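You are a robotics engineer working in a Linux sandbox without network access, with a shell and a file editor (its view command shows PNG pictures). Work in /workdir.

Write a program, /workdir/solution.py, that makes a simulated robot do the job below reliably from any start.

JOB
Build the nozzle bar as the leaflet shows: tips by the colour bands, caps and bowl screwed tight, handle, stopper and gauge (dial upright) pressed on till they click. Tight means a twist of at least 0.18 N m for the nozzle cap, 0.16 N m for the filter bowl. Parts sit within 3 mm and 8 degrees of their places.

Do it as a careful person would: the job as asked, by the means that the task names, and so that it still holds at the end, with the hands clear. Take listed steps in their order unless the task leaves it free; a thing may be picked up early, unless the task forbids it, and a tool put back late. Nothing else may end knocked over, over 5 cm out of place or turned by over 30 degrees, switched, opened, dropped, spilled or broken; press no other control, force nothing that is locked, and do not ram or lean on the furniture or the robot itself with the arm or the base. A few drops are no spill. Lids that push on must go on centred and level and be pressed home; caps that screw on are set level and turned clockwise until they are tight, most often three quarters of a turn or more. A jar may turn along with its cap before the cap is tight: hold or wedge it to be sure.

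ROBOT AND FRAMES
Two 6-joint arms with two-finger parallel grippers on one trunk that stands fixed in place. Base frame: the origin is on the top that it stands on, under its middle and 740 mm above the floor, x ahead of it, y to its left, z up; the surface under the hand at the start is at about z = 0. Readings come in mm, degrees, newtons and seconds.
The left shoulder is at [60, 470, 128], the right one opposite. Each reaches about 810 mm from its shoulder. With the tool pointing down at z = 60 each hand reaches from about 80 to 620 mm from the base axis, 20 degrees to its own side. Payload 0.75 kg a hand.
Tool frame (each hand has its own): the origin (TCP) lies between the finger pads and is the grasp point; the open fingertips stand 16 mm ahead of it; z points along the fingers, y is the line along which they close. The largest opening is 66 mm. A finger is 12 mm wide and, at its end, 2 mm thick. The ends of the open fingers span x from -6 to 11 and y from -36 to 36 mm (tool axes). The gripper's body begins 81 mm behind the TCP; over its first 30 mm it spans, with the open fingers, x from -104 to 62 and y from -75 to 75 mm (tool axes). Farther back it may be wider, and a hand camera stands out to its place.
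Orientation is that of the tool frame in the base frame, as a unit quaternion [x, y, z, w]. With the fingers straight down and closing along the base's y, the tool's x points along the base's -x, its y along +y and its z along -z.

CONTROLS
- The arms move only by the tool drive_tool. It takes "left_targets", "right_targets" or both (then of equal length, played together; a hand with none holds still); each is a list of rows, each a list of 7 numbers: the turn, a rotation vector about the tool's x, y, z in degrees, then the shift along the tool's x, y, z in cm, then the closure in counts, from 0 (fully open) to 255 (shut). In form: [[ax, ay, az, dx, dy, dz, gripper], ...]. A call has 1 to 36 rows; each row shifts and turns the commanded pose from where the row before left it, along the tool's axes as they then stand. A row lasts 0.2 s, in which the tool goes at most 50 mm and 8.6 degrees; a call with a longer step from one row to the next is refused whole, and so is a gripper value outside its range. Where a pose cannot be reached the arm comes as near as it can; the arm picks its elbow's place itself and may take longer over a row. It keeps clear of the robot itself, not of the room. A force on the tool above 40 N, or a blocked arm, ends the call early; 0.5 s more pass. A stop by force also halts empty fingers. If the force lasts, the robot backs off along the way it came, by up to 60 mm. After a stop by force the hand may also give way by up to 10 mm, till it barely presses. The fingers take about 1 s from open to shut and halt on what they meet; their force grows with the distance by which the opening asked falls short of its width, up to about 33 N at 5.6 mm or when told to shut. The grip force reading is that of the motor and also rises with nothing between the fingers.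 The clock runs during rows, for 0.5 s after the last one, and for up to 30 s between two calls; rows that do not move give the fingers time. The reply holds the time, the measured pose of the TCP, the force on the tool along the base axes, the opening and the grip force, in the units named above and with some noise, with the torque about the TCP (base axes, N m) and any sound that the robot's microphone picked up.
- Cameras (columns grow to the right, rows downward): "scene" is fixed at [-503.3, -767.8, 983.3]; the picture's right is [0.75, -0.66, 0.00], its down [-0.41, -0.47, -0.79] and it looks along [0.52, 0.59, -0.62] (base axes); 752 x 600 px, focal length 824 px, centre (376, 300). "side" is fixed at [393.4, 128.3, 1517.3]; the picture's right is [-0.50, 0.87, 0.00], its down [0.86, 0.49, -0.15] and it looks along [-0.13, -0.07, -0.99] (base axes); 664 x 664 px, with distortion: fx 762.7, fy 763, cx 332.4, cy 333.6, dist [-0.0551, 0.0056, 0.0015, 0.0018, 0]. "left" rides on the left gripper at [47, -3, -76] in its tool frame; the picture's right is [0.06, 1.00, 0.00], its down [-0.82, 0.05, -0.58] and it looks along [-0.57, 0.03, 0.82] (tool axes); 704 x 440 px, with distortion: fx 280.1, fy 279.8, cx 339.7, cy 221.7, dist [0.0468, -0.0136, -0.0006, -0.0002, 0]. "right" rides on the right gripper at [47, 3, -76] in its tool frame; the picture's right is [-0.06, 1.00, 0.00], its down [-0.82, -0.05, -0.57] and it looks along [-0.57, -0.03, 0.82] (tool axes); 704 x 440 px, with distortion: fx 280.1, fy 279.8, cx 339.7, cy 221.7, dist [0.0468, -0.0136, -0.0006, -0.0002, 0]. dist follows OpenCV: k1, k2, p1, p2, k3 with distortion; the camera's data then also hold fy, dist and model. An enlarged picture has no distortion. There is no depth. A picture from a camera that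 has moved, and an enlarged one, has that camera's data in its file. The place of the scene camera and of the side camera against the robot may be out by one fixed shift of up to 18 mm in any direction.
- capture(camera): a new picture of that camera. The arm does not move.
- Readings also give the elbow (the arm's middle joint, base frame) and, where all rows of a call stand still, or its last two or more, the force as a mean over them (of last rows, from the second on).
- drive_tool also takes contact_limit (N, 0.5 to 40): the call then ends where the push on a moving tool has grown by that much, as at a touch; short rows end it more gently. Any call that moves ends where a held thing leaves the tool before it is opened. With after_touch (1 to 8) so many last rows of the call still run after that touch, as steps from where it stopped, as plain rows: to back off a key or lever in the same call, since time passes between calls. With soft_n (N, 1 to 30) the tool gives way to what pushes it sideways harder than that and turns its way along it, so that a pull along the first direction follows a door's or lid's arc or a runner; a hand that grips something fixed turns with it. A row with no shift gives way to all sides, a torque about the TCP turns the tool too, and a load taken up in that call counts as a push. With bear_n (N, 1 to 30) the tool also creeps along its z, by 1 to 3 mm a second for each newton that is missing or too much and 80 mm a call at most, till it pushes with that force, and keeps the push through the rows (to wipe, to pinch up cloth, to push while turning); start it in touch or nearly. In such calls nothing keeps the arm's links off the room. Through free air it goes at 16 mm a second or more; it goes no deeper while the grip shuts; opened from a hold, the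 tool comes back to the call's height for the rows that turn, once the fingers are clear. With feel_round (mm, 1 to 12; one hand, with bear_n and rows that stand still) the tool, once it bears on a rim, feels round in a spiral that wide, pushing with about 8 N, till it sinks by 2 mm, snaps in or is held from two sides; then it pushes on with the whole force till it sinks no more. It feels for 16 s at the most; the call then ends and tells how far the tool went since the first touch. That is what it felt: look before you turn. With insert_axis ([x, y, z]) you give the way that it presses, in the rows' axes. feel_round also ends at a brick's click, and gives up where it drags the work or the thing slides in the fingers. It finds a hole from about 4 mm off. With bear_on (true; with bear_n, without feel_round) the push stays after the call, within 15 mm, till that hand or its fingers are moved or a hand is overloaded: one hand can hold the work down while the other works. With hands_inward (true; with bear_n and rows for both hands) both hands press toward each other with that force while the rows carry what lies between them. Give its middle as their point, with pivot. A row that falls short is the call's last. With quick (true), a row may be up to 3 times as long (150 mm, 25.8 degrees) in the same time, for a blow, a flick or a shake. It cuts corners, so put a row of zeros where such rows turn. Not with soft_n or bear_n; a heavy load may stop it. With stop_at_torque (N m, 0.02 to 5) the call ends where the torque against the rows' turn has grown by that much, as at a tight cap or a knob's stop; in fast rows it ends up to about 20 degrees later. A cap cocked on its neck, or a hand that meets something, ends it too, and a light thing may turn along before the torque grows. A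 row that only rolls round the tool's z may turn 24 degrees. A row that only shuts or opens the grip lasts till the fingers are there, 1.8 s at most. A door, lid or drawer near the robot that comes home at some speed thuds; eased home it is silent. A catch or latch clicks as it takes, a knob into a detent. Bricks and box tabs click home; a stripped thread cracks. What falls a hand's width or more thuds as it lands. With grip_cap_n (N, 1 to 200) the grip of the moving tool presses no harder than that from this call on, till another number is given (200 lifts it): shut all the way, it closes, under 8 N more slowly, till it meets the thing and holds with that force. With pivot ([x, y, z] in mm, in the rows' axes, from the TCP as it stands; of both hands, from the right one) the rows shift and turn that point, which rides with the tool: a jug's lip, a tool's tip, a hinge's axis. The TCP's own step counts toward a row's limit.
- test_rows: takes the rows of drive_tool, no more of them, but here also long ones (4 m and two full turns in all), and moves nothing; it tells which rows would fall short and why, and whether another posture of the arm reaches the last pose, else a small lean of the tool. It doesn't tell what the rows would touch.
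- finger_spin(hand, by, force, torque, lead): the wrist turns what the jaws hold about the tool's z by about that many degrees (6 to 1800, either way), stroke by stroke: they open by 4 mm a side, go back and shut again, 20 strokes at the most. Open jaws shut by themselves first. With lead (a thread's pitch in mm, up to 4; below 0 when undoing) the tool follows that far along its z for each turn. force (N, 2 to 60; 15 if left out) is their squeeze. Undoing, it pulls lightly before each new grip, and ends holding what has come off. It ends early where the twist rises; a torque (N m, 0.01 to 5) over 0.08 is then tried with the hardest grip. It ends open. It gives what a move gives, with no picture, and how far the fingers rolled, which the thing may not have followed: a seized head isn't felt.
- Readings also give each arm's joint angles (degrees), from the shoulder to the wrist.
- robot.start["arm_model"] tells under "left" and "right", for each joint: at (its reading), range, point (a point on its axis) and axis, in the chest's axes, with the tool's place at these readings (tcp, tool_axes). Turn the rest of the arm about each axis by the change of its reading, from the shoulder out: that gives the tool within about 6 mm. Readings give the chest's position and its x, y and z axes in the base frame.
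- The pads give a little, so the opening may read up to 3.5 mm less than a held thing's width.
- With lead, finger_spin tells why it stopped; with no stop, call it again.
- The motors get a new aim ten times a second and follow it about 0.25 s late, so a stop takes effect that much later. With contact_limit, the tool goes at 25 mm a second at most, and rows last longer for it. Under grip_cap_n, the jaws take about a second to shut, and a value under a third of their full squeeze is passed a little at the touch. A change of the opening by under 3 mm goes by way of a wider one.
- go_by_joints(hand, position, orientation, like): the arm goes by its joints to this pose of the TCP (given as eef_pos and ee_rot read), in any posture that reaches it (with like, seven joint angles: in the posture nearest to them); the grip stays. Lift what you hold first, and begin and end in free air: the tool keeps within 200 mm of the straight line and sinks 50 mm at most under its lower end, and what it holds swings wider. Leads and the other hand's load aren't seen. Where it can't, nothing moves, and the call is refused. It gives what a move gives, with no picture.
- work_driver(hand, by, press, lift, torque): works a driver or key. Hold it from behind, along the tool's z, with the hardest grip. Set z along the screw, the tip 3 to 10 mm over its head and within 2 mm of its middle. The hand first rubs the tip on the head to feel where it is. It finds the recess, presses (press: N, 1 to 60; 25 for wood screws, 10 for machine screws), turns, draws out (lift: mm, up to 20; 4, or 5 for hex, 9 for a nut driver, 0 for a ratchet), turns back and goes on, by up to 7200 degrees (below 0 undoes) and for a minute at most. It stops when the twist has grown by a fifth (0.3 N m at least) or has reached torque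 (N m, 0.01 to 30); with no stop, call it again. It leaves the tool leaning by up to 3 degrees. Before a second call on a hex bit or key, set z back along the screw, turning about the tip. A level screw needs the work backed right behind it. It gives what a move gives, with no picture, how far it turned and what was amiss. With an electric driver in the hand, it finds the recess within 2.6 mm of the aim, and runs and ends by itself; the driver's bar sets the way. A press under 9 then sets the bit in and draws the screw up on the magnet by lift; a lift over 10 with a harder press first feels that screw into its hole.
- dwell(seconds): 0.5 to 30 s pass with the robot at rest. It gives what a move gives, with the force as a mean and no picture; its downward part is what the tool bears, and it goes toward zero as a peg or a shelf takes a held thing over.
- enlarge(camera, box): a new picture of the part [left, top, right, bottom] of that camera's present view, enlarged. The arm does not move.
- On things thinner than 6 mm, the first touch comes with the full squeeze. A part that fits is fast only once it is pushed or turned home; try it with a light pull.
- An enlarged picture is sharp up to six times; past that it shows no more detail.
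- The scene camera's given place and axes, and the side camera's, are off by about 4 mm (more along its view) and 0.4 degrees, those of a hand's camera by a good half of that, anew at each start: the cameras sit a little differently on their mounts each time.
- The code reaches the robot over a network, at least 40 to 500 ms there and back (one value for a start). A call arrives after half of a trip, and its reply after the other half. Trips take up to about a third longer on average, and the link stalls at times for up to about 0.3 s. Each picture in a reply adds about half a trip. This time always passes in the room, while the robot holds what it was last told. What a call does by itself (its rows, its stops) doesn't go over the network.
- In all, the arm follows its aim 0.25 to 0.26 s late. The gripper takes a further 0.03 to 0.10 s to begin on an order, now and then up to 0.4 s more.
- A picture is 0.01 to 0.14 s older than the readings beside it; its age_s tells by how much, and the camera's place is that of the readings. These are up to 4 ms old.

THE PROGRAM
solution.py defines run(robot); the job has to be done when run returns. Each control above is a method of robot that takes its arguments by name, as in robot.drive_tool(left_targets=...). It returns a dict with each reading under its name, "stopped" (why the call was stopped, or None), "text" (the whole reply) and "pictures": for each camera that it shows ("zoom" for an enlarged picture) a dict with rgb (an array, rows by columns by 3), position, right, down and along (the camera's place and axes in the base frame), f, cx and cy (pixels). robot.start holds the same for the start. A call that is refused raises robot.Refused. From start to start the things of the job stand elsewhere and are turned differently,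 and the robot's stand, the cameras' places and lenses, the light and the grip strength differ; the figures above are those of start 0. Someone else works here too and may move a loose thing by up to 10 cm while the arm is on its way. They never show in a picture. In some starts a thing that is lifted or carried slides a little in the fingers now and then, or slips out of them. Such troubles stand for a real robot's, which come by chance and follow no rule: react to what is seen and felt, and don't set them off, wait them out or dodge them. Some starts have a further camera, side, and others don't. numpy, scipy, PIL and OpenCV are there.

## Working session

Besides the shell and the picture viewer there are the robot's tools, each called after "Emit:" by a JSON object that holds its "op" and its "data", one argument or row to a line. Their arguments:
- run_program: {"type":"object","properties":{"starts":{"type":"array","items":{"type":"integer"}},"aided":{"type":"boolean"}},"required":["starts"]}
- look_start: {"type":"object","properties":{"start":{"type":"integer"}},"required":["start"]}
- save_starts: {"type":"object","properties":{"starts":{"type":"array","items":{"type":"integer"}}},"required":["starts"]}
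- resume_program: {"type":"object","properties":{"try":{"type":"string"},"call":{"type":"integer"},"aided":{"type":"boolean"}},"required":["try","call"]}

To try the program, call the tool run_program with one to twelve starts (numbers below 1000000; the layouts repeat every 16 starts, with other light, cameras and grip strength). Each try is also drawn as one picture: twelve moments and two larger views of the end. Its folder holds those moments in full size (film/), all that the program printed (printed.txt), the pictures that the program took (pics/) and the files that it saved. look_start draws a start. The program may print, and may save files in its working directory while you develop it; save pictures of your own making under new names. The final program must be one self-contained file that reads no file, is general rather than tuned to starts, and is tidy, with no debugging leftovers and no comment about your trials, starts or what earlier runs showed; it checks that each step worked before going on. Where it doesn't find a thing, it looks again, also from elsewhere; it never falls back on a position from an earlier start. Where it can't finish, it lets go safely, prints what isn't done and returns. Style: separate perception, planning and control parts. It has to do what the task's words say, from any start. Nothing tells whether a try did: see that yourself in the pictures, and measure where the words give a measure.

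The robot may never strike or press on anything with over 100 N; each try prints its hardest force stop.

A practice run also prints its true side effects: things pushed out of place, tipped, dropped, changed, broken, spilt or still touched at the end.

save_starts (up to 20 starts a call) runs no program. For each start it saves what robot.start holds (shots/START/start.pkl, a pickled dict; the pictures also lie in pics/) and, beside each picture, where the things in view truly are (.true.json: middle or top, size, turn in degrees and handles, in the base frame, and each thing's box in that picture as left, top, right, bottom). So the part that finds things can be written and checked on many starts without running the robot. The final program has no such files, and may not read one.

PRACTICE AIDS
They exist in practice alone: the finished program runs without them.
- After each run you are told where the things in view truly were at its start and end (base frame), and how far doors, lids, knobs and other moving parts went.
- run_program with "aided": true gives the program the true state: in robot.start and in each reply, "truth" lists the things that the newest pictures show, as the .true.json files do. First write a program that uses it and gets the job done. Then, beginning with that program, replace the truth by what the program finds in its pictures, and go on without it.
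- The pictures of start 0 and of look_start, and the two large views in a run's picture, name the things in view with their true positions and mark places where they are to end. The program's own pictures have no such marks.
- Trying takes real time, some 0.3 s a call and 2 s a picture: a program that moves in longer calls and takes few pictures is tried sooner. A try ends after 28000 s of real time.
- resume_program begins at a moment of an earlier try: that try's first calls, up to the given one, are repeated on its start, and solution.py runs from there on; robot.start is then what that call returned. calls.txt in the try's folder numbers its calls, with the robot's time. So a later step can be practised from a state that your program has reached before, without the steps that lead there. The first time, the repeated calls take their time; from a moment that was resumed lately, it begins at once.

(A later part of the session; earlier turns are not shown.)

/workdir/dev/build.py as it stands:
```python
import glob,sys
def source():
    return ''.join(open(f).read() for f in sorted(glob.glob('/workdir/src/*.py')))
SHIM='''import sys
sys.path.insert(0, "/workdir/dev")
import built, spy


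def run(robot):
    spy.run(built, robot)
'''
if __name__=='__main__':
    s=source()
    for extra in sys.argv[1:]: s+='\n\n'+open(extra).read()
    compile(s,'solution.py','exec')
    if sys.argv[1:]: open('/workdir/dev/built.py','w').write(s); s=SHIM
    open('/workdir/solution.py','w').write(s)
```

```bash
cd /workdir; cat src/65_planner.py
```

```text
# ======================================================================================
# Planning: grasps, places and routes
# ======================================================================================

PITCHES = np.array([0, 2, 4, 6, 9, 13, 18, 24, 31, 38, 45, 52]) * DEG
TURNS = np.arange(24) * 15 * DEG
DETOUR_COST, CLUTTER_COST = 7.0, 25.0
RUN_UP = 6.0
CARRY_HEIGHTS = (75, 105, 135, 180, 240)

# Styles of gripping: the tool's offset in its own axes, its bank about its x in degrees, and a cost.
PLAIN, DEEP = [((0, 0, 0), 0, 0)], [((0, 0, 4.5), 0, 0)]
CRAMPED = [((x, 0, -3), bank, 2 + abs(bank) / 5) for x in (-4, 4) for bank in (0, -8, 8, -16, 16)]

# Balls (x, y, z, radius) that cover the gripper's body, its camera and the wrist.
BODY_BALLS = np.array([*[(x, y, -97, 19) for x in (-18, 18) for y in (-60, -30, 0, 30, 60)],
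                       *[(x, y, -98, 19) for x in (-88, -62, -40, 46) for y in (-14, 14)],
                       (55, 0, -92, 24), (-78, 0, -118, 28), (48, 0, -120, 26),
                       (0, 0, -135, 44), (0, 0, -170, 42), (0, 0, -200, 44)], float)


@functools.lru_cache(maxsize=64)
def empty_hand(opening):
    """Balls in the tool's axes that cover the hand."""
    sections = np.array([(z, *xs, *ys) for z, xs, ys in FINGER_BULK])[::-1]
    levels = [[np.interp(z, sections[:, 0], column) for column in sections.T] for z in np.linspace(8, -64, 8)]
    points = [(x, side * (opening / 2 + y), z) for z, x0, x1, *ys in [(PAD_END, *PAD_XS, 0, 2), *levels]
              for x in np.linspace(x0, x1, 4) for y in ys for side in (-1, 1)]
    return np.vstack([np.c_[points, np.zeros(len(points))], BODY_BALLS])


def loaded_hand(opening, load):
    """The same with a part in the fingers; its pose is in the tool's axes."""
    return np.vstack([empty_hand(opening), np.pad(carry(load.pose, load.kind.corners), ((0, 0), (0, 1)))])


class Obstacles:
    def __init__(self, scene, clutter=np.zeros((0, 3))):
        self.solids, self.scene, self.clutter = scene, [(solid, inverse(T)) for solid, T in scene], clutter
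        self.middles = np.array([carry(T, solid.middle) for solid, T in scene])
        self.reaches = np.array([solid.reach for solid, _ in scene])

    def gap(self, points, radii, enough=30.0):
        """The least gap between balls and these solids or the table."""
        least = min(enough, (points[:, 2] - radii).min())
        near = cdist(self.middles, points) - self.reaches[:, None] - radii < least
        for number in np.flatnonzero(near.any(1)):
            solid, T = self.scene[number]
            least = min(least, (solid.distance(carry(T, points[near[number]])) - radii[near[number]]).min())
        return least

    def hand_gap(self, tool, balls, enough=30.0):
        return self.gap(carry(tool, balls[:, :3]), balls[:, 3], enough)

    def dips_into_clutter(self, tool):
        middles, radii = carry(tool, BODY_BALLS[:, :3]), BODY_BALLS[:, 3]
        low = middles[:, 2] - radii < Clutter.HEIGHT
        return low.any() and (cdist(middles[low, :2], self.clutter[:, :2]) < radii[low, None] + 20).any()

    def arm_gap(self, arm, angles, balls):
        joints, _, tool = arm.linkage.frames(angles + arm.offsets)
        forearm = carry(arm.base, np.linspace(joints[2], joints[3], 7)[:-1])
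        return min(self.hand_gap(arm.base @ tool, balls), self.gap(forearm, np.full(6, 40.0)))


def outward(arm, point):
    return unit((point - carry(arm.base, arm.linkage.shoulder)) * (1, 1, 0))


def near_robot(arms, point):
    """By how much a point on the table lies within the ring round the trunk or a pedestal in which the
    controller may hold a hand back."""
    return max(0, *(ring - np.linalg.norm((point - carry(arm.base, middle))[:2])
                    for arm in arms for middle, ring in ((arm.linkage.shoulder, 190), ((0, 0, 0), 150))))


def within_reach(arm, tool):
    """The pose, leaned about its origin as little as brings it within the arm's reach; or None."""
    hinge = np.cross(outward(arm, tool[:3, 3]), EZ)
    for lean in sorted(np.arange(-40, 41, 2) * DEG, key=abs):
        leaned = frame(tool[:3, 3], rot(hinge * lean) @ tool[:3, :3])
        if within_range(arm.angles_for(leaned), np.array([0, 0, 3, 0, 0, 0]) * DEG):
            return leaned
    return None


def joint_cost(arm, tool):
    """How awkward a pose is for an arm's joints; infinite if they can't take it with room to spare."""
    angles = arm.angles_for(tool)
    if not within_range(angles, np.array([5, 3, 0, 15, 4, 10]) * DEG) or arm.linkage.meets_robot(angles):
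        return np.inf
    stretch = max(0, 53 * DEG - angles[2]) / (17 * DEG)
    return stretch ** 2 + 0.5 * abs(angles[3]) + 0.25 * abs(angles[5] - arm.angles[5])


def crowding(obstacles, tool, balls, ways_out):
    """How cramped a hand is at a pose and on its ways out; infinite if it doesn't fit."""
    if obstacles.hand_gap(tool, balls, 0) < -0.5:
        return np.inf
    gap = min(obstacles.hand_gap(pose, balls, 10) for pose in ways_out)
    return (10 - gap) ** 2 / 14 + CLUTTER_COST * obstacles.dips_into_clutter(tool) if gap > 0 else np.inf


def hand_axes(closing, along):
    return np.c_[np.cross(closing, along), closing, along]


def lean(hold):
    """The angle between the fingers and the way in which the held part goes on."""
    return angle_between(hold[:3, 2], -EZ)


def between_fingers(hold, kind):
    """A part's pose in the tool's axes once the fingers have centred and squared it."""
    axis = hold[:3, 2]
    by_ends = abs(axis[1]) > 0.7
    pinch = kind.middle if by_ends else kind.pinch * EZ
    R = swing(axis, axis * ((0, 1, 0) if by_ends else (1, 0, 1))) @ hold[:3, :3]
    return frame(carry(hold, pinch) * (1, 0, 1) - R @ pinch, R)


def pinching(part, pinch, R, width, offset):
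    """The tool's pose, turned as R and offset in its own axes, with a point of a part between the pads. It is drawn
    back as far as the part's flange and the table ask; also tells how deep the point then lies in the pads."""
    tool = frame(pinch + R @ np.subtract(offset, part.kind.pad), R)
    ends, axis = grid(PAD_XS, (-width / 2 - 4, width / 2 + 4), [PAD_END]), part.pose[:3, 2]
    if width == part.kind.width:
        tool[:3, 3] += axis * max(part.kind.deepest - ((carry(tool, ends) - part.pose[:3, 3]) @ axis).min(), 0)
    tool[2, 3] -= min(carry(tool, ends)[:, 2].min(), 0)
    return tool, PAD_END - (pinch - tool[:3, 3]) @ R[:, 2]


def way_cost(arms, start, end):
    """A rough cost of taking a part from one point to another: high if no one arm reaches both."""
    spans = [[np.linalg.norm((point - arm.linkage.shoulder)[:2]) for point in (start, end)] for arm in arms]
    return min(DETOUR_COST, *(max(first - 550, 0) / 25 + max(last - 550, 0) / 20 for first, last in spans)
               ) + np.linalg.norm(end - start) / 500


@dataclass
class Grasp:
    """A way to grip a part: its pose in the tool's axes, its width, and the opening to come with."""
    arm: "Arm"
    hold: np.ndarray
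    width: float
    opening: float
    cost: float
    score: float = 0.0  # the best with which the held part's outline has been matched

    def tool(self, pose):
        return pose @ inverse(self.hold)


@dataclass
class Placing:
    """A pose to bring a held part to: in its socket, or else on the table."""
    pose: np.ndarray
    in_socket: bool
    cost: float


@dataclass
class Shove:
    """A way to move a part along the table: pushed by a fingertip, or pinched at its edge and dragged."""
    arm: "Arm"
    start: np.ndarray  # the tool's pose
    opening: float
    pinches: bool
    cost: float
    stroke: np.ndarray = None


def pushes(arm, corners, way):
    """Poses from which the lower one of the fingers pushes the part with these corners along a way."""
    middle = corners.mean(0)
    contact = (middle + (((corners - middle) @ way).min() - RUN_UP) * way) * (1, 1, 0) + 3 * EZ
    postures = [*itertools.product([0], (0, 15, 35), (-10, 0, 10)), *itertools.product([FULL_OPENING], (50, 55, 60), [0])]
    for (opening, pitch, bank), up in itertools.product(postures, (-1, 1)):
        R = rot(way * bank * DEG) @ rot(np.cross(way, EZ) * pitch * DEG) @ hand_axes(up * way, -EZ)
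        yield Shove(arm, frame(contact - R @ (3, -up * opening / 2, PAD_END), R), opening, False, pitch * DEG)


def drags(arm, corners, way):
    """Poses in which the pads catch the edge of the part with these corners that faces along a way."""
    for pitch, side, offset in itertools.product(PITCHES[5:], (-1, 1), np.arange(4, 30, 3)):
        R = hand_axes(side * np.cross(EZ, way), -way * np.sin(pitch) - EZ * np.cos(pitch))
        start = frame((corners.mean(0) + offset * way) * (1, 1, 0) - R @ (2, 0, PAD_END), R)
        start[2, 3] += 1.5 - carry(start, grid(PAD_XS, [0], [PAD_END]))[:, 2].min()
        x, y, z = carry(inverse(start), corners).T
        bite = np.min([x - PAD_XS[0], PAD_XS[1] - x, PAD_END - z], 0).max()
        if bite > 2.5 and np.abs(y).max() < FULL_OPENING / 2 - 2:
            yield Shove(arm, start, min(round(2 * np.abs(y).max()) + 12, FULL_OPENING), True, offset / 2 - bite)


def closing_lines(arm, part):
    """The directions along which the fingers can close on a part, with its width, a cost, and the
    point between the fingers."""
    kind, R = part.kind, part.pose[:3, :3]
    if kind is HANDLE:
        lines = [(R @ rot(EZ * turn * DEG) @ (way * EX), kind.width, abs(turn) / 15)
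                 for turn in (0, -12, 12) for way in (-1, 1)] + [(way * R[:, 1], HANDLE_SPAN, 2) for way in (-1, 1)]
    else:
        level = abs(R[2, 2]) > np.cos(12 * DEG)
        first = unit(np.cross(R[:, 2], outward(arm, part.middle) if level else EZ))
        lines = [(rot(R[:, 2] * turn) @ first, kind.width, 0) for turn in TURNS]
    lines = [(*line, carry(part.pose, kind.pinch * EZ)) for line in lines]
    if kind in TIPS.values():
        lines += [(line[0], FLANGE_WIDTH, 3, carry(part.pose, FLANGE_HEIGHT * EZ)) for line in lines]
    lines += [(way * R[:, 2], kind.height, 3, part.middle) for way in (-1, 1)]
    awkward = outward(arm, part.middle) * near_robot([arm], part.middle) / 15
    return [(line, width, cost + 4 * abs(line[2]) + abs(line @ awkward), pinch)
            for line, width, cost, pinch in lines if abs(line[2]) < 0.55]


class Planner:
    def __init__(self, world, arms):
        self.world, self.arms = world, arms
        self.failures = []  # arms and poses of the tool at which a grip or a look went wrong
        self.barred = []  # arms and poses of the tool that the controller doesn't allow

    def obstacles(self, without=None):
        return Obstacles(self.world.solids(without), self.world.clutter.points)

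    # ----- gripping

    def mistrust(self, arm, tool):
        def count(entries, distance):
            return sum(other is arm and np.linalg.norm(change(pose, tool) * (1, 1, 1, 50, 50, 50)) < distance
                       for other, pose in entries)

        return np.inf if count(self.barred, 10) else 6 * count(self.failures, 30)

    def grasps(self, part, obstacles, pitches=PITCHES, styles=PLAIN):
        """For each arm and each lean of the fingers, the best ways to grip a part; cheapest first."""
        kind, found = part.kind, {}
        for arm, (offset, bank, awkward) in itertools.product(self.arms, styles):
            lines = [line for line in closing_lines(arm, part) if not self.world.under_bar(line[3])]
            for (closing, width, cost, pinch), pitch in itertools.product(lines, np.unique(np.r_[-pitches, pitches])):
                along = rot(closing * pitch) @ unit(closing * closing[2] - EZ)
                tool, bite = pinching(part, pinch, hand_axes(closing, along) @ rot(EX * bank * DEG), width, offset)
                hold = inverse(tool) @ part.pose
                if bite < 0.8 or kind in TIPS.values() and (lean(hold) > 100 * DEG) != (width == FLANGE_WIDTH):
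                    continue
                key = (arm.hand, width, round(np.arctan2(hold[0, 2], -hold[2, 2]) / DEG),
                       round(heading(hold[1, :3]) / DEG) if kind.turns else 0)
                cost += awkward + lean(hold) / (12 * DEG) + abs(pitch) / (30 * DEG) + max(3 - bite, 0)
                cost += 5 * max(hold[0, 2], 0)  # leaning toward the camera, a part hides its own foot
                cost += joint_cost(arm, tool) + self.mistrust(arm, tool)
                for spare, extra in ((15, 0), (8, 1.5)):
                    if cost + extra < (found[key].cost if key in found else np.inf):
                        opening = min(width + spare, FULL_OPENING)
                        first = lifted(tool, 8) if stands(part) else backed(tool, -8 / along[2])
                        total = cost + extra + crowding(obstacles, tool, empty_hand(opening),
                                                        (first, backed(tool, 22), backed(tool, 50)))
                        if total < (found[key].cost if key in found else np.inf):
                            found[key] = Grasp(arm, hold, width, opening, total)
        return sorted(found.values(), key=lambda grasp: grasp.cost)

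    def way_out(self, grasp, part):
        """Where to take a part first that has just been gripped: straight up, unless it lies under something."""
        tool, obstacles = grasp.arm.tool, self.obstacles(part)
        balls = loaded_hand(grasp.opening, Part(part.kind, grasp.hold))
        is_free = stands(part) or obstacles.hand_gap(lifted(tool, 14), balls) > 2
        return lifted(tool, 40) if is_free else backed(tool, 55)

    def shove(self, part):
        """The best way to move a part that can't be gripped to where it has more room, or None."""
        obstacles, corners, options = self.obstacles(part), carry(part.pose, part.kind.corners), []
        lengths = np.r_[0:30:2, 30:100:6]
        for arm, way in itertools.product(self.arms, [rot(EZ * turn) @ EX for turn in TURNS]):
            gaps = np.array([obstacles.gap(corners + length * way, np.zeros(len(corners)), 0) for length in lengths])
            middles = part.middle * (1, 1, 0) + np.outer(lengths, way)
            room = np.minimum(np.min([distance_to(obstacles.solids, middles + z * EZ) for z in (8, 35)], 0), 45)
            for shove in itertools.chain(pushes(arm, corners, way), drags(arm, corners, way)):
                start, balls = shove.start, empty_hand(shove.opening)
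                cost = shove.cost + joint_cost(arm, start) + self.mistrust(arm, start)
                cost += CLUTTER_COST * obstacles.dips_into_clutter(start)
                if (cost == np.inf or obstacles.hand_gap(backed(start, 40), balls, 4) < 3
                        or obstacles.hand_gap(start, empty_hand(10) if shove.pinches else balls, 1) < 0):
                    continue
                for length, gap, gain in zip(lengths, gaps, room - room[0]):
                    stroke = (length + RUN_UP * (not shove.pinches)) * way
                    if gap < gaps[0] - 3 or obstacles.hand_gap(frame(stroke) @ start, balls, 1) < 0:
                        break
                    if gain > 5:
                        options.append(replace(shove, stroke=stroke, cost=cost - gain / 2 + length / 50))
        return min(options, key=lambda option: option.cost, default=None)

    # ----- placing

    def best_turn(self, grasp, kind, pose, turns, rise, obstacles):
        """Of these turns about a part's axis, given with a cost, the best one to bring it to a pose."""
        balls, best = empty_hand(min(grasp.width + 8, FULL_OPENING)), (np.inf, None)
        for turn, extra in turns:
            turned = pose @ frame(R=rot(EZ * turn))
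            tool = grasp.tool(turned)
            cost = extra + (np.pi - tilt(tool)) / (30 * DEG)
            if cost < best[0]:
                cost += max(joint_cost(grasp.arm, tool), joint_cost(grasp.arm, lifted(tool, rise)))
                cost += self.mistrust(grasp.arm, lifted(tool, rise + 14)) / 2
            if cost < best[0]:
                cost += crowding(obstacles, lifted(tool, 2), balls,
                                 (lifted(tool, 10), lifted(tool, rise + 15), backed(tool, 35)))
            if cost < best[0]:
                best = (cost, turned)
        return best

    def free_turns(self, grasp, pose):
        """All turns about a part's axis, counted from one at which the fingers close level and across the arm."""
        across = np.cross(pose[:3, 2], outward(grasp.arm, pose[:3, 3]) if abs(pose[2, 2]) > 0.9 else EZ)
        return heading(across @ pose[:3, :3]) - heading(grasp.hold[1, :3]) + TURNS

    def seating(self, grasp, step, obstacles, turn_known=True):
        """The best way to bring a held part to its socket; a wrong way round costs another grip."""
        kind = step.kind
        pose = self.world.bar @ frame((0, step.y, step.rest))
        if lean(grasp.hold) > 75 * DEG:
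            return None
        keyed = kind.turns and turn_known
        turns = [(2 * np.pi * k / kind.turns, 0) for k in range(kind.turns if keyed else 0)]
        turns += [(turn, 5 if keyed else 0.7 * abs(np.sin(turn + heading(grasp.hold[1, :3]) - np.pi / 2)))
                  for turn in self.free_turns(grasp, pose)]
        cost, pose = self.best_turn(grasp, kind, pose, turns, step.entry + 4 - step.rest, obstacles)
        cost += max(lean(grasp.hold) / (10 * DEG) - 2, 0) ** 2
        return Placing(pose, True, cost) if cost < np.inf else None

    def direct(self, part, grasps, step, obstacles, seatings):
        """Of some grasps, the cheapest that takes a part straight to its socket, and the cost in all."""
        best = (np.inf, None)
        for grasp in grasps:
            if grasp.cost < best[0]:
                key = (grasp.arm.hand, grasp.width, *np.round(grasp.hold[:3, 2 - 2 * bool(part.kind.turns):3], 2).ravel())
                if key not in seatings:
                    seatings[key] = self.seating(grasp, step, obstacles, part.turn_known)
                if seatings[key] and grasp.cost + seatings[key].cost < best[0]:
                    best = (grasp.cost + seatings[key].cost, grasp)
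        return best

    def roomy_spots(self, kind, obstacles):
        """Free spots on the table: some that both arms reach, and one that is handy for each."""
        points = grid(np.arange(110, 470, 20), np.arange(-300, 301, 20), [0])
        room = distance_to(obstacles.solids, points + 10 * EZ) - kind.reach
        spans = np.array([np.linalg.norm((points - carry(arm.base, arm.linkage.shoulder))[:, :2], axis=1)
                          for arm in self.arms])
        cramped = np.where(room > 14, np.maximum(60 - room, 0) / 12, np.inf)
        cramped += np.maximum(170 - np.linalg.norm(points, axis=1), 0) / 20
        spots = []
        for span, count in ((spans.max(0), 4), *((span, 1) for span in spans)):
            cost = cramped + ((span - 380) / 110) ** 2
            for _ in range(count):
                spots.append(points[cost.argmin()])
                cost[np.linalg.norm(points - spots[-1], axis=1) < 45] = np.inf
        return spots

    def has_room(self, grasp, kind, pose):
        """Whether a held part and the opened hand keep clear of all else at a pose on the table."""
        obstacles = self.obstacles()
        return (distance_to(obstacles.solids, carry(pose, kind.corners)).min() > 5
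                and obstacles.hand_gap(lifted(grasp.tool(pose), 5), empty_hand(min(grasp.width + 8, FULL_OPENING))) > 0)

    def stopovers(self, step, obstacles):
        """Poses on the table for a part, with what the rest of its way costs: standing ones, then leaning
        ones, from which it can go to its socket; then any that leave more room."""
        kind, seatings = step.kind, {}
        spots = self.roomy_spots(kind, obstacles)

        def poses(tilt_deg):
            turns = TURNS[::2] if tilt_deg % 180 else TURNS[:12:3] if kind is HANDLE else [0]
            return [frame(spot) @ kind.resting(tilt_deg, turn) for spot in spots for turn in turns]

        for tilt_deg, pitches in ((0, PITCHES[[0, 2, 4, 6]]), (kind.tilts[1], PITCHES[6:])):
            costs = [(self.direct(part, self.grasps(part, obstacles, pitches), step, obstacles, seatings)[0], part.pose)
                     for part in (Part(kind, pose) for pose in poses(tilt_deg))]
            yield sorted((entry for entry in costs if entry[0] < np.inf), key=lambda entry: entry[0])
        yield [(5 * DETOUR_COST + tilt_deg / 5, pose) for tilt_deg in sorted(kind.tilts) for pose in poses(tilt_deg)]

    def setting_down(self, grasp, kind, stopovers, obstacles):
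        """The best of these stopovers to bring a held part to."""
        best = None
        for onward, pose in stopovers:
            if best and onward + DETOUR_COST >= best.cost:
                break
            turns = (0, np.pi) if kind is HANDLE else self.free_turns(grasp, pose)
            cost, pose = self.best_turn(grasp, kind, pose, [(turn, 0) for turn in turns], 15, obstacles)
            if cost + onward + DETOUR_COST < (best.cost if best else np.inf):
                best = Placing(pose, False, cost + onward + DETOUR_COST)
        return best

    def choose_grasp(self, part, step):
        """The grasp with which a part's way to its socket begins, or None."""
        obstacles = self.obstacles(part)
        grasps = self.grasps(part, obstacles)
        if not grasps or grasps[0].cost > 12:
            grasps += self.grasps(part, obstacles, styles=CRAMPED)
        cost, best = self.direct(part, grasps, step, obstacles, {})
        if cost > DETOUR_COST + 3:
            for stopovers in self.stopovers(step, obstacles) if grasps else ():
                for grasp in grasps:
                    if stopovers and grasp.cost + DETOUR_COST + stopovers[0][0] < cost:
                        placing = self.setting_down(grasp, part.kind, stopovers, obstacles)
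                        if placing and grasp.cost + placing.cost < cost:
                            cost, best = grasp.cost + placing.cost, grasp
                if cost < 3 * DETOUR_COST:
                    break
        return best

    def choose_placing(self, grasp, step, turn_known, socket=True):
        """Where to take a part that is in the hand, or None."""
        obstacles = self.obstacles()
        best = self.seating(grasp, step, obstacles, turn_known) if socket else None
        if not best or best.cost > DETOUR_COST + 3:
            for stopovers in self.stopovers(step, obstacles):
                options = [best, self.setting_down(grasp, step.kind, stopovers, obstacles)]
                best = min(filter(None, options), key=lambda placing: placing.cost, default=None)
                if best and best.cost < 3 * DETOUR_COST:
                    break
        return best

    def stroke(self, arm, part, opening):
        """The least and the most roll of the longest stroke with which a hand can turn a part."""
        obstacles, balls, ends = self.obstacles(part), empty_hand(opening), []
        for way in (-1, 1):
            turn = 0
            while (abs(arm.roll + turn + way * 10 * DEG) < 160 * DEG
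                   and obstacles.hand_gap(arm.tool @ frame(R=rot(EZ * (turn + way * 10 * DEG))), balls) > 3):
                turn += way * 10 * DEG
            ends.append(arm.roll + turn)
        length = min(ends[1] - ends[0], 150 * DEG)
        least = np.clip(arm.roll - length / 2, ends[0], ends[1] - length)
        return least, least + length

    # ----- looking and travelling

    def vantage(self, point, distance, arms=None, away_from=None):
        """An arm and a pose from which its camera sees a point, by choice from another side; from low
        down if the point lies under the bar."""
        obstacles, balls, best = self.obstacles(), empty_hand(FULL_OPENING), (np.inf, None, None)
        scene, low = self.world.solids(loose=False), self.world.under_bar(point)
        for arm, turn, farther in itertools.product(arms or self.arms, TURNS[::2], (0, 45)):
            ways = [rot(EZ * side * DEG) @ self.world.bar[:3, 0] for side in (-30, 0, 30, 150, 180, 210)]
            for way, slant in itertools.product(*((ways, (40, 52)) if low else ([outward(arm, point)], (0, 15, 30, 45)))):
                R = rot(np.cross(way, EZ) * slant * DEG) @ rot(EZ * turn) @ np.diag([-1, 1, -1])
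                tool = frame(point - R @ (20 - 0.25 * (distance + farther), 0, distance + farther), R)
                sight = point - carry(tool, arm.mount[:3, 3])
                cost = farther / 10 + joint_cost(arm, tool) + self.mistrust(arm, tool)
                cost += 12 * abs(sight[2] / (sight @ self.world.bar[:3, 0])) if low else slant / 15
                cost += 0 if away_from is None else 6 * unit(sight) @ away_from
                if cost < best[0] and obstacles.hand_gap(tool, balls) > 24:
                    hidden = np.linalg.norm(sight) - cast(scene, point - sight, unit(sight)[None])[0][0]
                    best = min(best, (cost + 12 * (hidden > 30), arm, tool), key=lambda option: option[0])
        return best[1:]

    def route(self, arm, goal, load=None):
        """A path to a pose: up, over and down, no higher than it needs to be; or None."""
        obstacles, opening = self.obstacles(), round(arm.opening)
        balls = loaded_hand(opening, load) if load else empty_hand(opening)
        ends = (arm.tool, goal)
        bottoms = [(carry(T, balls[:, :3])[:, 2] - balls[:, 3]).min() for T in ends]
        wanted = min(obstacles.hand_gap(T, balls, 14) for T in ends) - 3
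        best = (-np.inf, None)
        for height, tucked in itertools.product(CARRY_HEIGHTS, (False, True)):
            up, over = (within_reach(arm, lifted(T, max(height - bottom, 0))) for T, bottom in zip(ends, bottoms))
            if up is None or over is None:
                continue
            corners = [arm.angles_for(up), arm.angles_for(over)]
            if tucked:
                middle = arm.pose((corners[0] + corners[1]) / 2)
                span = np.linalg.norm((middle[:3, 3] - carry(arm.base, arm.linkage.shoulder))[:2])
                middle = within_reach(arm, frame(outward(arm, middle[:3, 3]) * (330 - span)) @ middle)
                if middle is None:
                    continue
                corners.insert(1, arm.angles_for(middle))
            sweep = [angles for a, b in zip(corners, corners[1:])
                     for angles in np.linspace(a, b, int(np.abs(b - a).max() / (3 * DEG)) + 2)[1:]]
            climb, descent = arm.line(up), arm.line(goal, over)
            lowest = min((carry(arm.pose(angles), balls[:, :3])[:, 2] - balls[:, 3]).min() for angles in sweep)
            short = np.linalg.norm(change(up, over) * (1, 1, 1, 60, 60, 60)) < 30
            spare = min(min(obstacles.arm_gap(arm, angles, balls) for angles in sweep) - (wanted if short else 16),
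                        min(obstacles.arm_gap(arm, angles, balls) for angles in (climb + descent)[::2]) - wanted,
                        lowest - 65)
            if spare > best[0]:
                best = (spare, climb + sweep + descent)
            if spare >= 0:
                break
        return best[1] if best[0] > -10 else None
```

```bash
cd /workdir/dev; grep -h "pick filter bowl" ../runs/034_start12[57]/log.txt | cut -c1-120; cat ../src/70_arm.py
```

```text
[714 1209] pick filter bowl@[522.1 319.9  -1.6] t0.2 y-0.0 filter bowl
[827 1387] pick filter bowl@[410.8 363.2  -0.3] t0.9 y6.2 filter bowl


# ======================================================================================
# Control: one arm and its camera
# ======================================================================================

class Setback(Exception):
    """Something didn't go as planned; the step is begun again from what is seen then."""


# How far each joint may hang in its gears.
GEAR_PLAY = np.array([0.3, 0.2, 0.2, 0.3, 0.3, 0.4]) * DEG
FULL_GRIP = 200


def closure_for(opening):
    return int(round(255 * (1 - np.clip(opening / FULL_OPENING, 0, 1))))


def row_for(step, closure):
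    return [*map(float, step[3:] / DEG), *map(float, step[:3] / 10), closure]


class Arm:
    """An arm with what is known of its true place: the base's pose in the world, an offset for each
    joint's reading, and the camera's mount. Its paths are lists of joint readings."""

    def __init__(self, robot, hand):
        self.robot, self.hand = robot, hand
        start = robot.start
        shoulder = np.add(start["chest position"], start["arm_model"][hand]["point"][1])
        self.linkage = Linkage(shoulder.round(), hand == "left")
        self.base, self.offsets = np.eye(4), np.zeros(6)
        self.doubt = np.diag(np.r_[np.diag(spread((15, 15, 2), (0.1, 0.1, 1))),
                                   (np.array([1.5, 1.5, 1.5, 3, 3, 3]) * DEG) ** 2])
        self.trail, self.closure, self.latched = np.zeros(6), 0, False
        self.note(start)
        self.lens = View(start["pictures"][hand])
        self.mount = inverse(self.linkage.pose(self.angles)) @ self.lens.camera

    def note(self, reply):
        """Takes in a reply's readings; the tool's pose sharpens those of the joints."""
        self.reply = reply
        angles = np.delete(self.read("joint angles"), 2) * DEG
        told = frame(self.read("eef_pos"), Rotation.from_quat(self.read("ee_rot")).as_matrix())
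        slopes, weights = self.linkage.jacobian(angles), np.linalg.inv(spread(0.1, 0.04))
        self.angles = angles + np.linalg.solve(slopes.T @ weights @ slopes + np.eye(6) / (0.03 * DEG) ** 2,
                                               slopes.T @ weights @ change(self.linkage.pose(angles), told))
        self.opening = float(self.read("opening"))
        return self.listen(reply)

    def listen(self, reply):
        """Notes a catch that snaps in or pops out again."""
        for sound in re.findall("snap|pop", " ".join(re.findall("heard.*", reply.get("text", "")))):
            self.latched = sound == "snap"
        return reply

    def read(self, name):
        return np.array(self.reply[f"{self.hand}_{name}"], float)

    @property
    def push(self):
        """The force with which the tool bears down on something."""
        return self.read("contact_force")[2]

    # ----- where it is

    def pose(self, angles):
        return self.base @ self.linkage.pose(angles + self.offsets)

    def angles_for(self, tool):
        return self.linkage.angles(inverse(self.base) @ tool) - self.offsets

    @property
    def tool(self):
        return self.pose(self.angles)

    @property
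    def camera(self):
        return self.tool @ self.mount

    def slopes(self, thing):
        """How a thing's pose, as the camera sees it, changes with the base's pose and the offsets."""
        joints = adjoint(inverse(thing) @ self.tool) @ self.linkage.jacobian(self.angles + self.offsets)
        return -np.c_[adjoint(inverse(thing) @ self.base), joints]

    def looseness(self, thing):
        """The covariance of a thing's pose in the camera's axes that no calibration removes."""
        joints = self.slopes(thing)[:, 6:] * GEAR_PLAY
        lever = adjoint(inverse(thing) @ self.camera)
        return joints @ joints.T + lever @ spread(0.5, 0.25) @ lever.T

    def uncertainty(self, thing):
        slopes = self.slopes(thing)
        return slopes @ self.doubt @ slopes.T + self.looseness(thing)

    def calibrate(self, thing, found):
        """Learns from a fit of a thing whose pose in the world is known."""
        slopes = self.slopes(thing)
        noise = self.looseness(thing) + found.covariance
        gain = self.doubt @ slopes.T @ np.linalg.inv(slopes @ self.doubt @ slopes.T + noise)
        step = gain @ change(thing, found.pose)
        self.base, self.offsets = self.base @ nudge(step[:6]), self.offsets + step[6:]
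        self.doubt = self.doubt - gain @ slopes @ self.doubt

    # ----- looking

    def view(self, picture):
        view = View(picture, self.lens.table)
        view.camera, view.riders = self.camera, placed(finger_solids(self.opening, *FINGER_BULK), inverse(self.mount))
        return view

    def picture(self):
        self.lens = self.view(self.listen(self.robot.capture(camera=self.hand))["pictures"][self.hand])
        return self.lens

    def close_up(self, points, zoom=2.0):
        """An enlarged picture about the middle of some points in the world."""
        self.lens.camera = self.camera
        pixels = self.lens.pixels(points)
        half = self.lens.size / zoom / 2
        middle = np.clip((pixels.min(0) + pixels.max(0)) / 2, half, self.lens.size - half)
        reply = self.robot.enlarge(camera=self.hand, box=[int(v) for v in (*middle - half, *middle + half)])
        return self.view(self.listen(reply)["pictures"]["zoom"])

    def find_mount(self):
        """Measures where the camera sits on the hand, from a picture of the fingers."""
        self.open_to(30)
        view = self.close_up([carry(self.tool, (4, 0, 8))], 3)
        view.riders = []
        found = fit(view, finger_solids(self.opening, *FINGER_OUTLINE), self.tool, spread(2.5, 0.2))
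        if found.score > 0.1:
            self.mount[:3, 3] = carry(inverse(found.pose), view.eye)
        self.open_to(FULL_OPENING)

    # ----- moving

    def call(self, control, **arguments):
        try:
            return self.note(control(**arguments))
        except self.robot.Refused as refusal:
            raise Setback(str(refusal)) from refusal

    def drive(self, rows, **options):
        return self.call(self.robot.drive_tool, **{f"{self.hand}_targets": rows}, **options)

    def rest(self, count):
        return [[0, 0, 0, 0, 0, 0, self.closure]] * count

    def rows(self, path, stride):
        """Rows along a path that lead each joint by its friction, and the lead they end with."""
        corners = np.array([self.angles, *path])
        lengths = [max(np.linalg.norm(step[:3]) / stride, np.linalg.norm(step[3:]) / (stride * 0.17 * DEG), 1e-6)
                   for step in (change(self.linkage.pose(a), self.linkage.pose(b)) for a, b in zip(corners, path))]
        marks = np.r_[0, np.cumsum(lengths)]
        count = max(int(np.ceil(marks[-1])), 1) + (2 if marks[-1] > 2 else 0)
        pace = np.cumsum(np.minimum(np.minimum(np.arange(1, count + 1), np.arange(count, 0, -1)), 3))
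        way = np.array([np.interp(pace / pace[-1] * marks[-1], marks, joint) for joint in corners.T]).T
        rows, trail, last, friction = [], self.trail, self.angles, self.linkage.friction(path[-1])
        command = self.linkage.pose(last + trail)
        for angles in way:
            moving = np.abs(angles - last) > 0.15 * friction
            trail, last = np.where(moving, np.sign(angles - last) * friction, trail), np.where(moving, angles, last)
            step = change(command, self.linkage.pose(last + trail))
            command = command @ nudge(step)
            rows.append(row_for(step, self.closure))
        return rows, trail

    def follow(self, path, stride=35.0, **options):
        """Goes along a path, at most a stride in a row; tells why it was stopped, if it was."""
        rows, trail = self.rows(path, stride)
        short = np.abs(path[-1] - self.angles).max() < 2 * DEG
        rows += self.rest(1)
        for first in range(0, len(rows), 36):
            stopped = self.drive(rows[first:first + 36], **options)["stopped"]
            if stopped:
                self.trail = np.zeros(6)
                return stopped
        friction = self.linkage.friction(self.angles)
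        self.trail = np.clip(trail + path[-1] - self.angles, -friction, friction) if short else trail
        behind = np.linalg.norm(self.miss(self.pose(path[-1]), (0, 0, 0)))
        return "the hand is blocked" if behind > 9 and np.linalg.norm(self.read("contact_force")) > 14 else None

    def line(self, goal, start=None):
        """The straight path to a pose."""
        start = self.tool if start is None else start
        step = change(start, goal)
        count = int(np.linalg.norm(step[:3]) / 8 + np.linalg.norm(step[3:]) / (3 * DEG)) + 1
        return [self.angles_for(blend(start, goal, (k + 1) / count)) for k in range(count)]

    def glide(self, goal, stride, **options):
        """Goes straight to a pose, leaning the tool if it is out of reach otherwise."""
        goal = within_reach(self, goal)
        if goal is None:
            raise Setback("a pose is out of reach")
        return self.follow(self.line(goal), stride, **options)

    def can_reach(self, poses, opening):
        """Whether the controller would take the hand through these poses to the last one."""
        told = [self.linkage.pose(angles) for angles in (self.angles, *map(self.angles_for, poses))]
        rows = [row_for(change(a, b), closure_for(opening)) for a, b in zip(told, told[1:])]
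        return f"row {len(rows)}:" not in self.robot.test_rows(**{f"{self.hand}_targets": rows})["text"]

    def swing_to(self, goal):
        """Goes to a pose by the joints, high over the table."""
        self.follow(np.linspace(self.angles, self.angles_for(goal), 8)[1:])

    def miss(self, goal, point):
        return carry(goal, point) - carry(self.tool, point)

    def trim(self, goal, point, upward, stride=10.0):
        """Moves a point of the tool to its goal by few joints: sideways by the wrist, upward by the shoulder."""
        tool, joints = self.tool, [1, 3, 4, 5] if upward else [3, 4, 5]
        slopes = adjoint(frame(R=tool[:3, :3]) @ frame(-np.asarray(point))) @ self.linkage.jacobian(
            self.angles + self.offsets)[:, joints]
        wanted = np.r_[self.miss(goal, point), rotvec(goal[:3, :3] @ tool[:3, :3].T)]
        weights, angles = np.array([1, 1, upward, 5, 5, 5]), self.angles.copy()
        angles[joints] += np.linalg.lstsq(slopes * weights[:, None], wanted * weights, rcond=None)[0]
        return self.follow([angles], stride)

    def settle(self, goal, point=(0, 0, 0), sideways=0.7, upward=1.5, most_push=None):
        """Brings a point of the tool to where it lies at the goal, against the joints' friction,
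        unless the tool comes to bear on something."""
        most_push = self.push + 9 if most_push is None else most_push
        for _ in range(6):
            miss = self.miss(goal, point)
            askew = np.linalg.norm(change(self.tool, goal)[3:])
            if self.push > most_push and miss[2] < 0:
                return
            if np.hypot(*miss[:2]) > 3.5 or abs(miss[2]) > 6 or askew > 2 * DEG:
                stopped = self.follow(self.line(goal), 12.0)
            elif np.hypot(*miss[:2]) > sideways or abs(miss[2]) > upward:
                stopped = self.trim(goal, point, abs(miss[2]) > upward)
            else:
                return
            if stopped:
                raise Setback(stopped)

    def shift(self, way, count, **options):
        """Shifts the command by a vector of the world, whether or not the tool can follow."""
        step = way @ self.tool[:3, :3] / count / 10
        return self.drive([[0, 0, 0, *map(float, step), self.closure]] * count + self.rest(2), **options)["stopped"]

    def feel_in(self, way):
        """Presses a held part on its socket's rim and feels round for the hole."""
        self.drive(self.rest(3), bear_n=4, feel_round=4, insert_axis=[float(v) for v in way @ self.tool[:3, :3]])
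        self.trail = np.zeros(6)

    @property
    def roll(self):
        """The last joint's angle, counted about the tool's z."""
        return self.angles[5] * self.linkage.signs[5]

    @property
    def twist(self):
        """The torque with which the hand turns about the tool's z."""
        return -self.read("wrist_torque") @ self.tool[:3, 2]

    def roll_by(self, angle, opening, pitch=0.0, **options):
        """Sets the fingers, then rolls the tool along a thread of this pitch; tells how far it went."""
        count, before = int(abs(angle) / (22 * DEG)) + 1, self.roll
        first, self.closure = closure_for(opening) != self.closure, closure_for(opening)
        row = [0, 0, float(angle / count / DEG), 0, 0, float(pitch * angle / count / (20 * np.pi)), self.closure]
        if self.drive(self.rest(first) + [row] * count + self.rest(1), **options)["stopped"]:
            self.trail = np.zeros(6)
        return self.roll - before

    def open_to(self, width):
        if closure_for(width) != self.closure:
            self.closure = closure_for(width)
            self.drive(self.rest(1), grip_cap_n=FULL_GRIP)

    def grip(self):
        self.closure = 255
        self.drive(self.rest(2), grip_cap_n=FULL_GRIP)
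```

```bash
cd /workdir/dev; cat x_fine.py; python3 build.py x_log.py x_fine.py; cat ../solution.py; df -h /workdir | tail -1; du -sh ../runs
```

```text
_follow = Arm.follow
def follow(s, path, stride=35.0, **k):
    names = [f.f_code.co_name for f in _frames()]
    if 'insert' not in names or 'carry_to' in names: return _follow(s, path, stride, **k)
    a0, t0, g = s.angles.copy(), s.trail.copy(), DEV.fitter.grasp
    p = lambda a: carry(s.pose(a), g.hold[:3, 3])
    r = _follow(s, path, stride, **k)
    with np.printoptions(precision=2):
        log('FOLLOW', sys._getframe(1).f_code.co_name, 'want', (path[-1] - a0) / DEG, 'got', (s.angles - a0) / DEG, 'trail', t0 / DEG, 'asked', np.round(p(path[-1]) - p(a0), 1), 'err', np.round(p(s.angles) - p(path[-1]), 1), 'foot', np.round(carry(inverse(DEV.bar), p(s.angles)) - (0, DEV.y, 0), 1), 'F', s.read('contact_force'))
    return r
Arm.follow = follow
_sight = Fitter.sight_socket
def sight_socket(s, step):
    DEV.fitter, DEV.y = s, step.y
    DEV.bar = _sight(s, step); T = inverse(DEV.bar) @ s.held.pose
    log('SIGHT foot', T[:3, 3] - (0, step.y, 0), 'axis', T[:2, 2] / DEG)
    return DEV.bar
Fitter.sight_socket = sight_socket
import sys
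sys.path.insert(0, "/workdir/dev")
import built, spy


def run(robot):
    spy.run(built, robot)
/dev/vda        252G   25G   57G  31% /
23G	../runs
```

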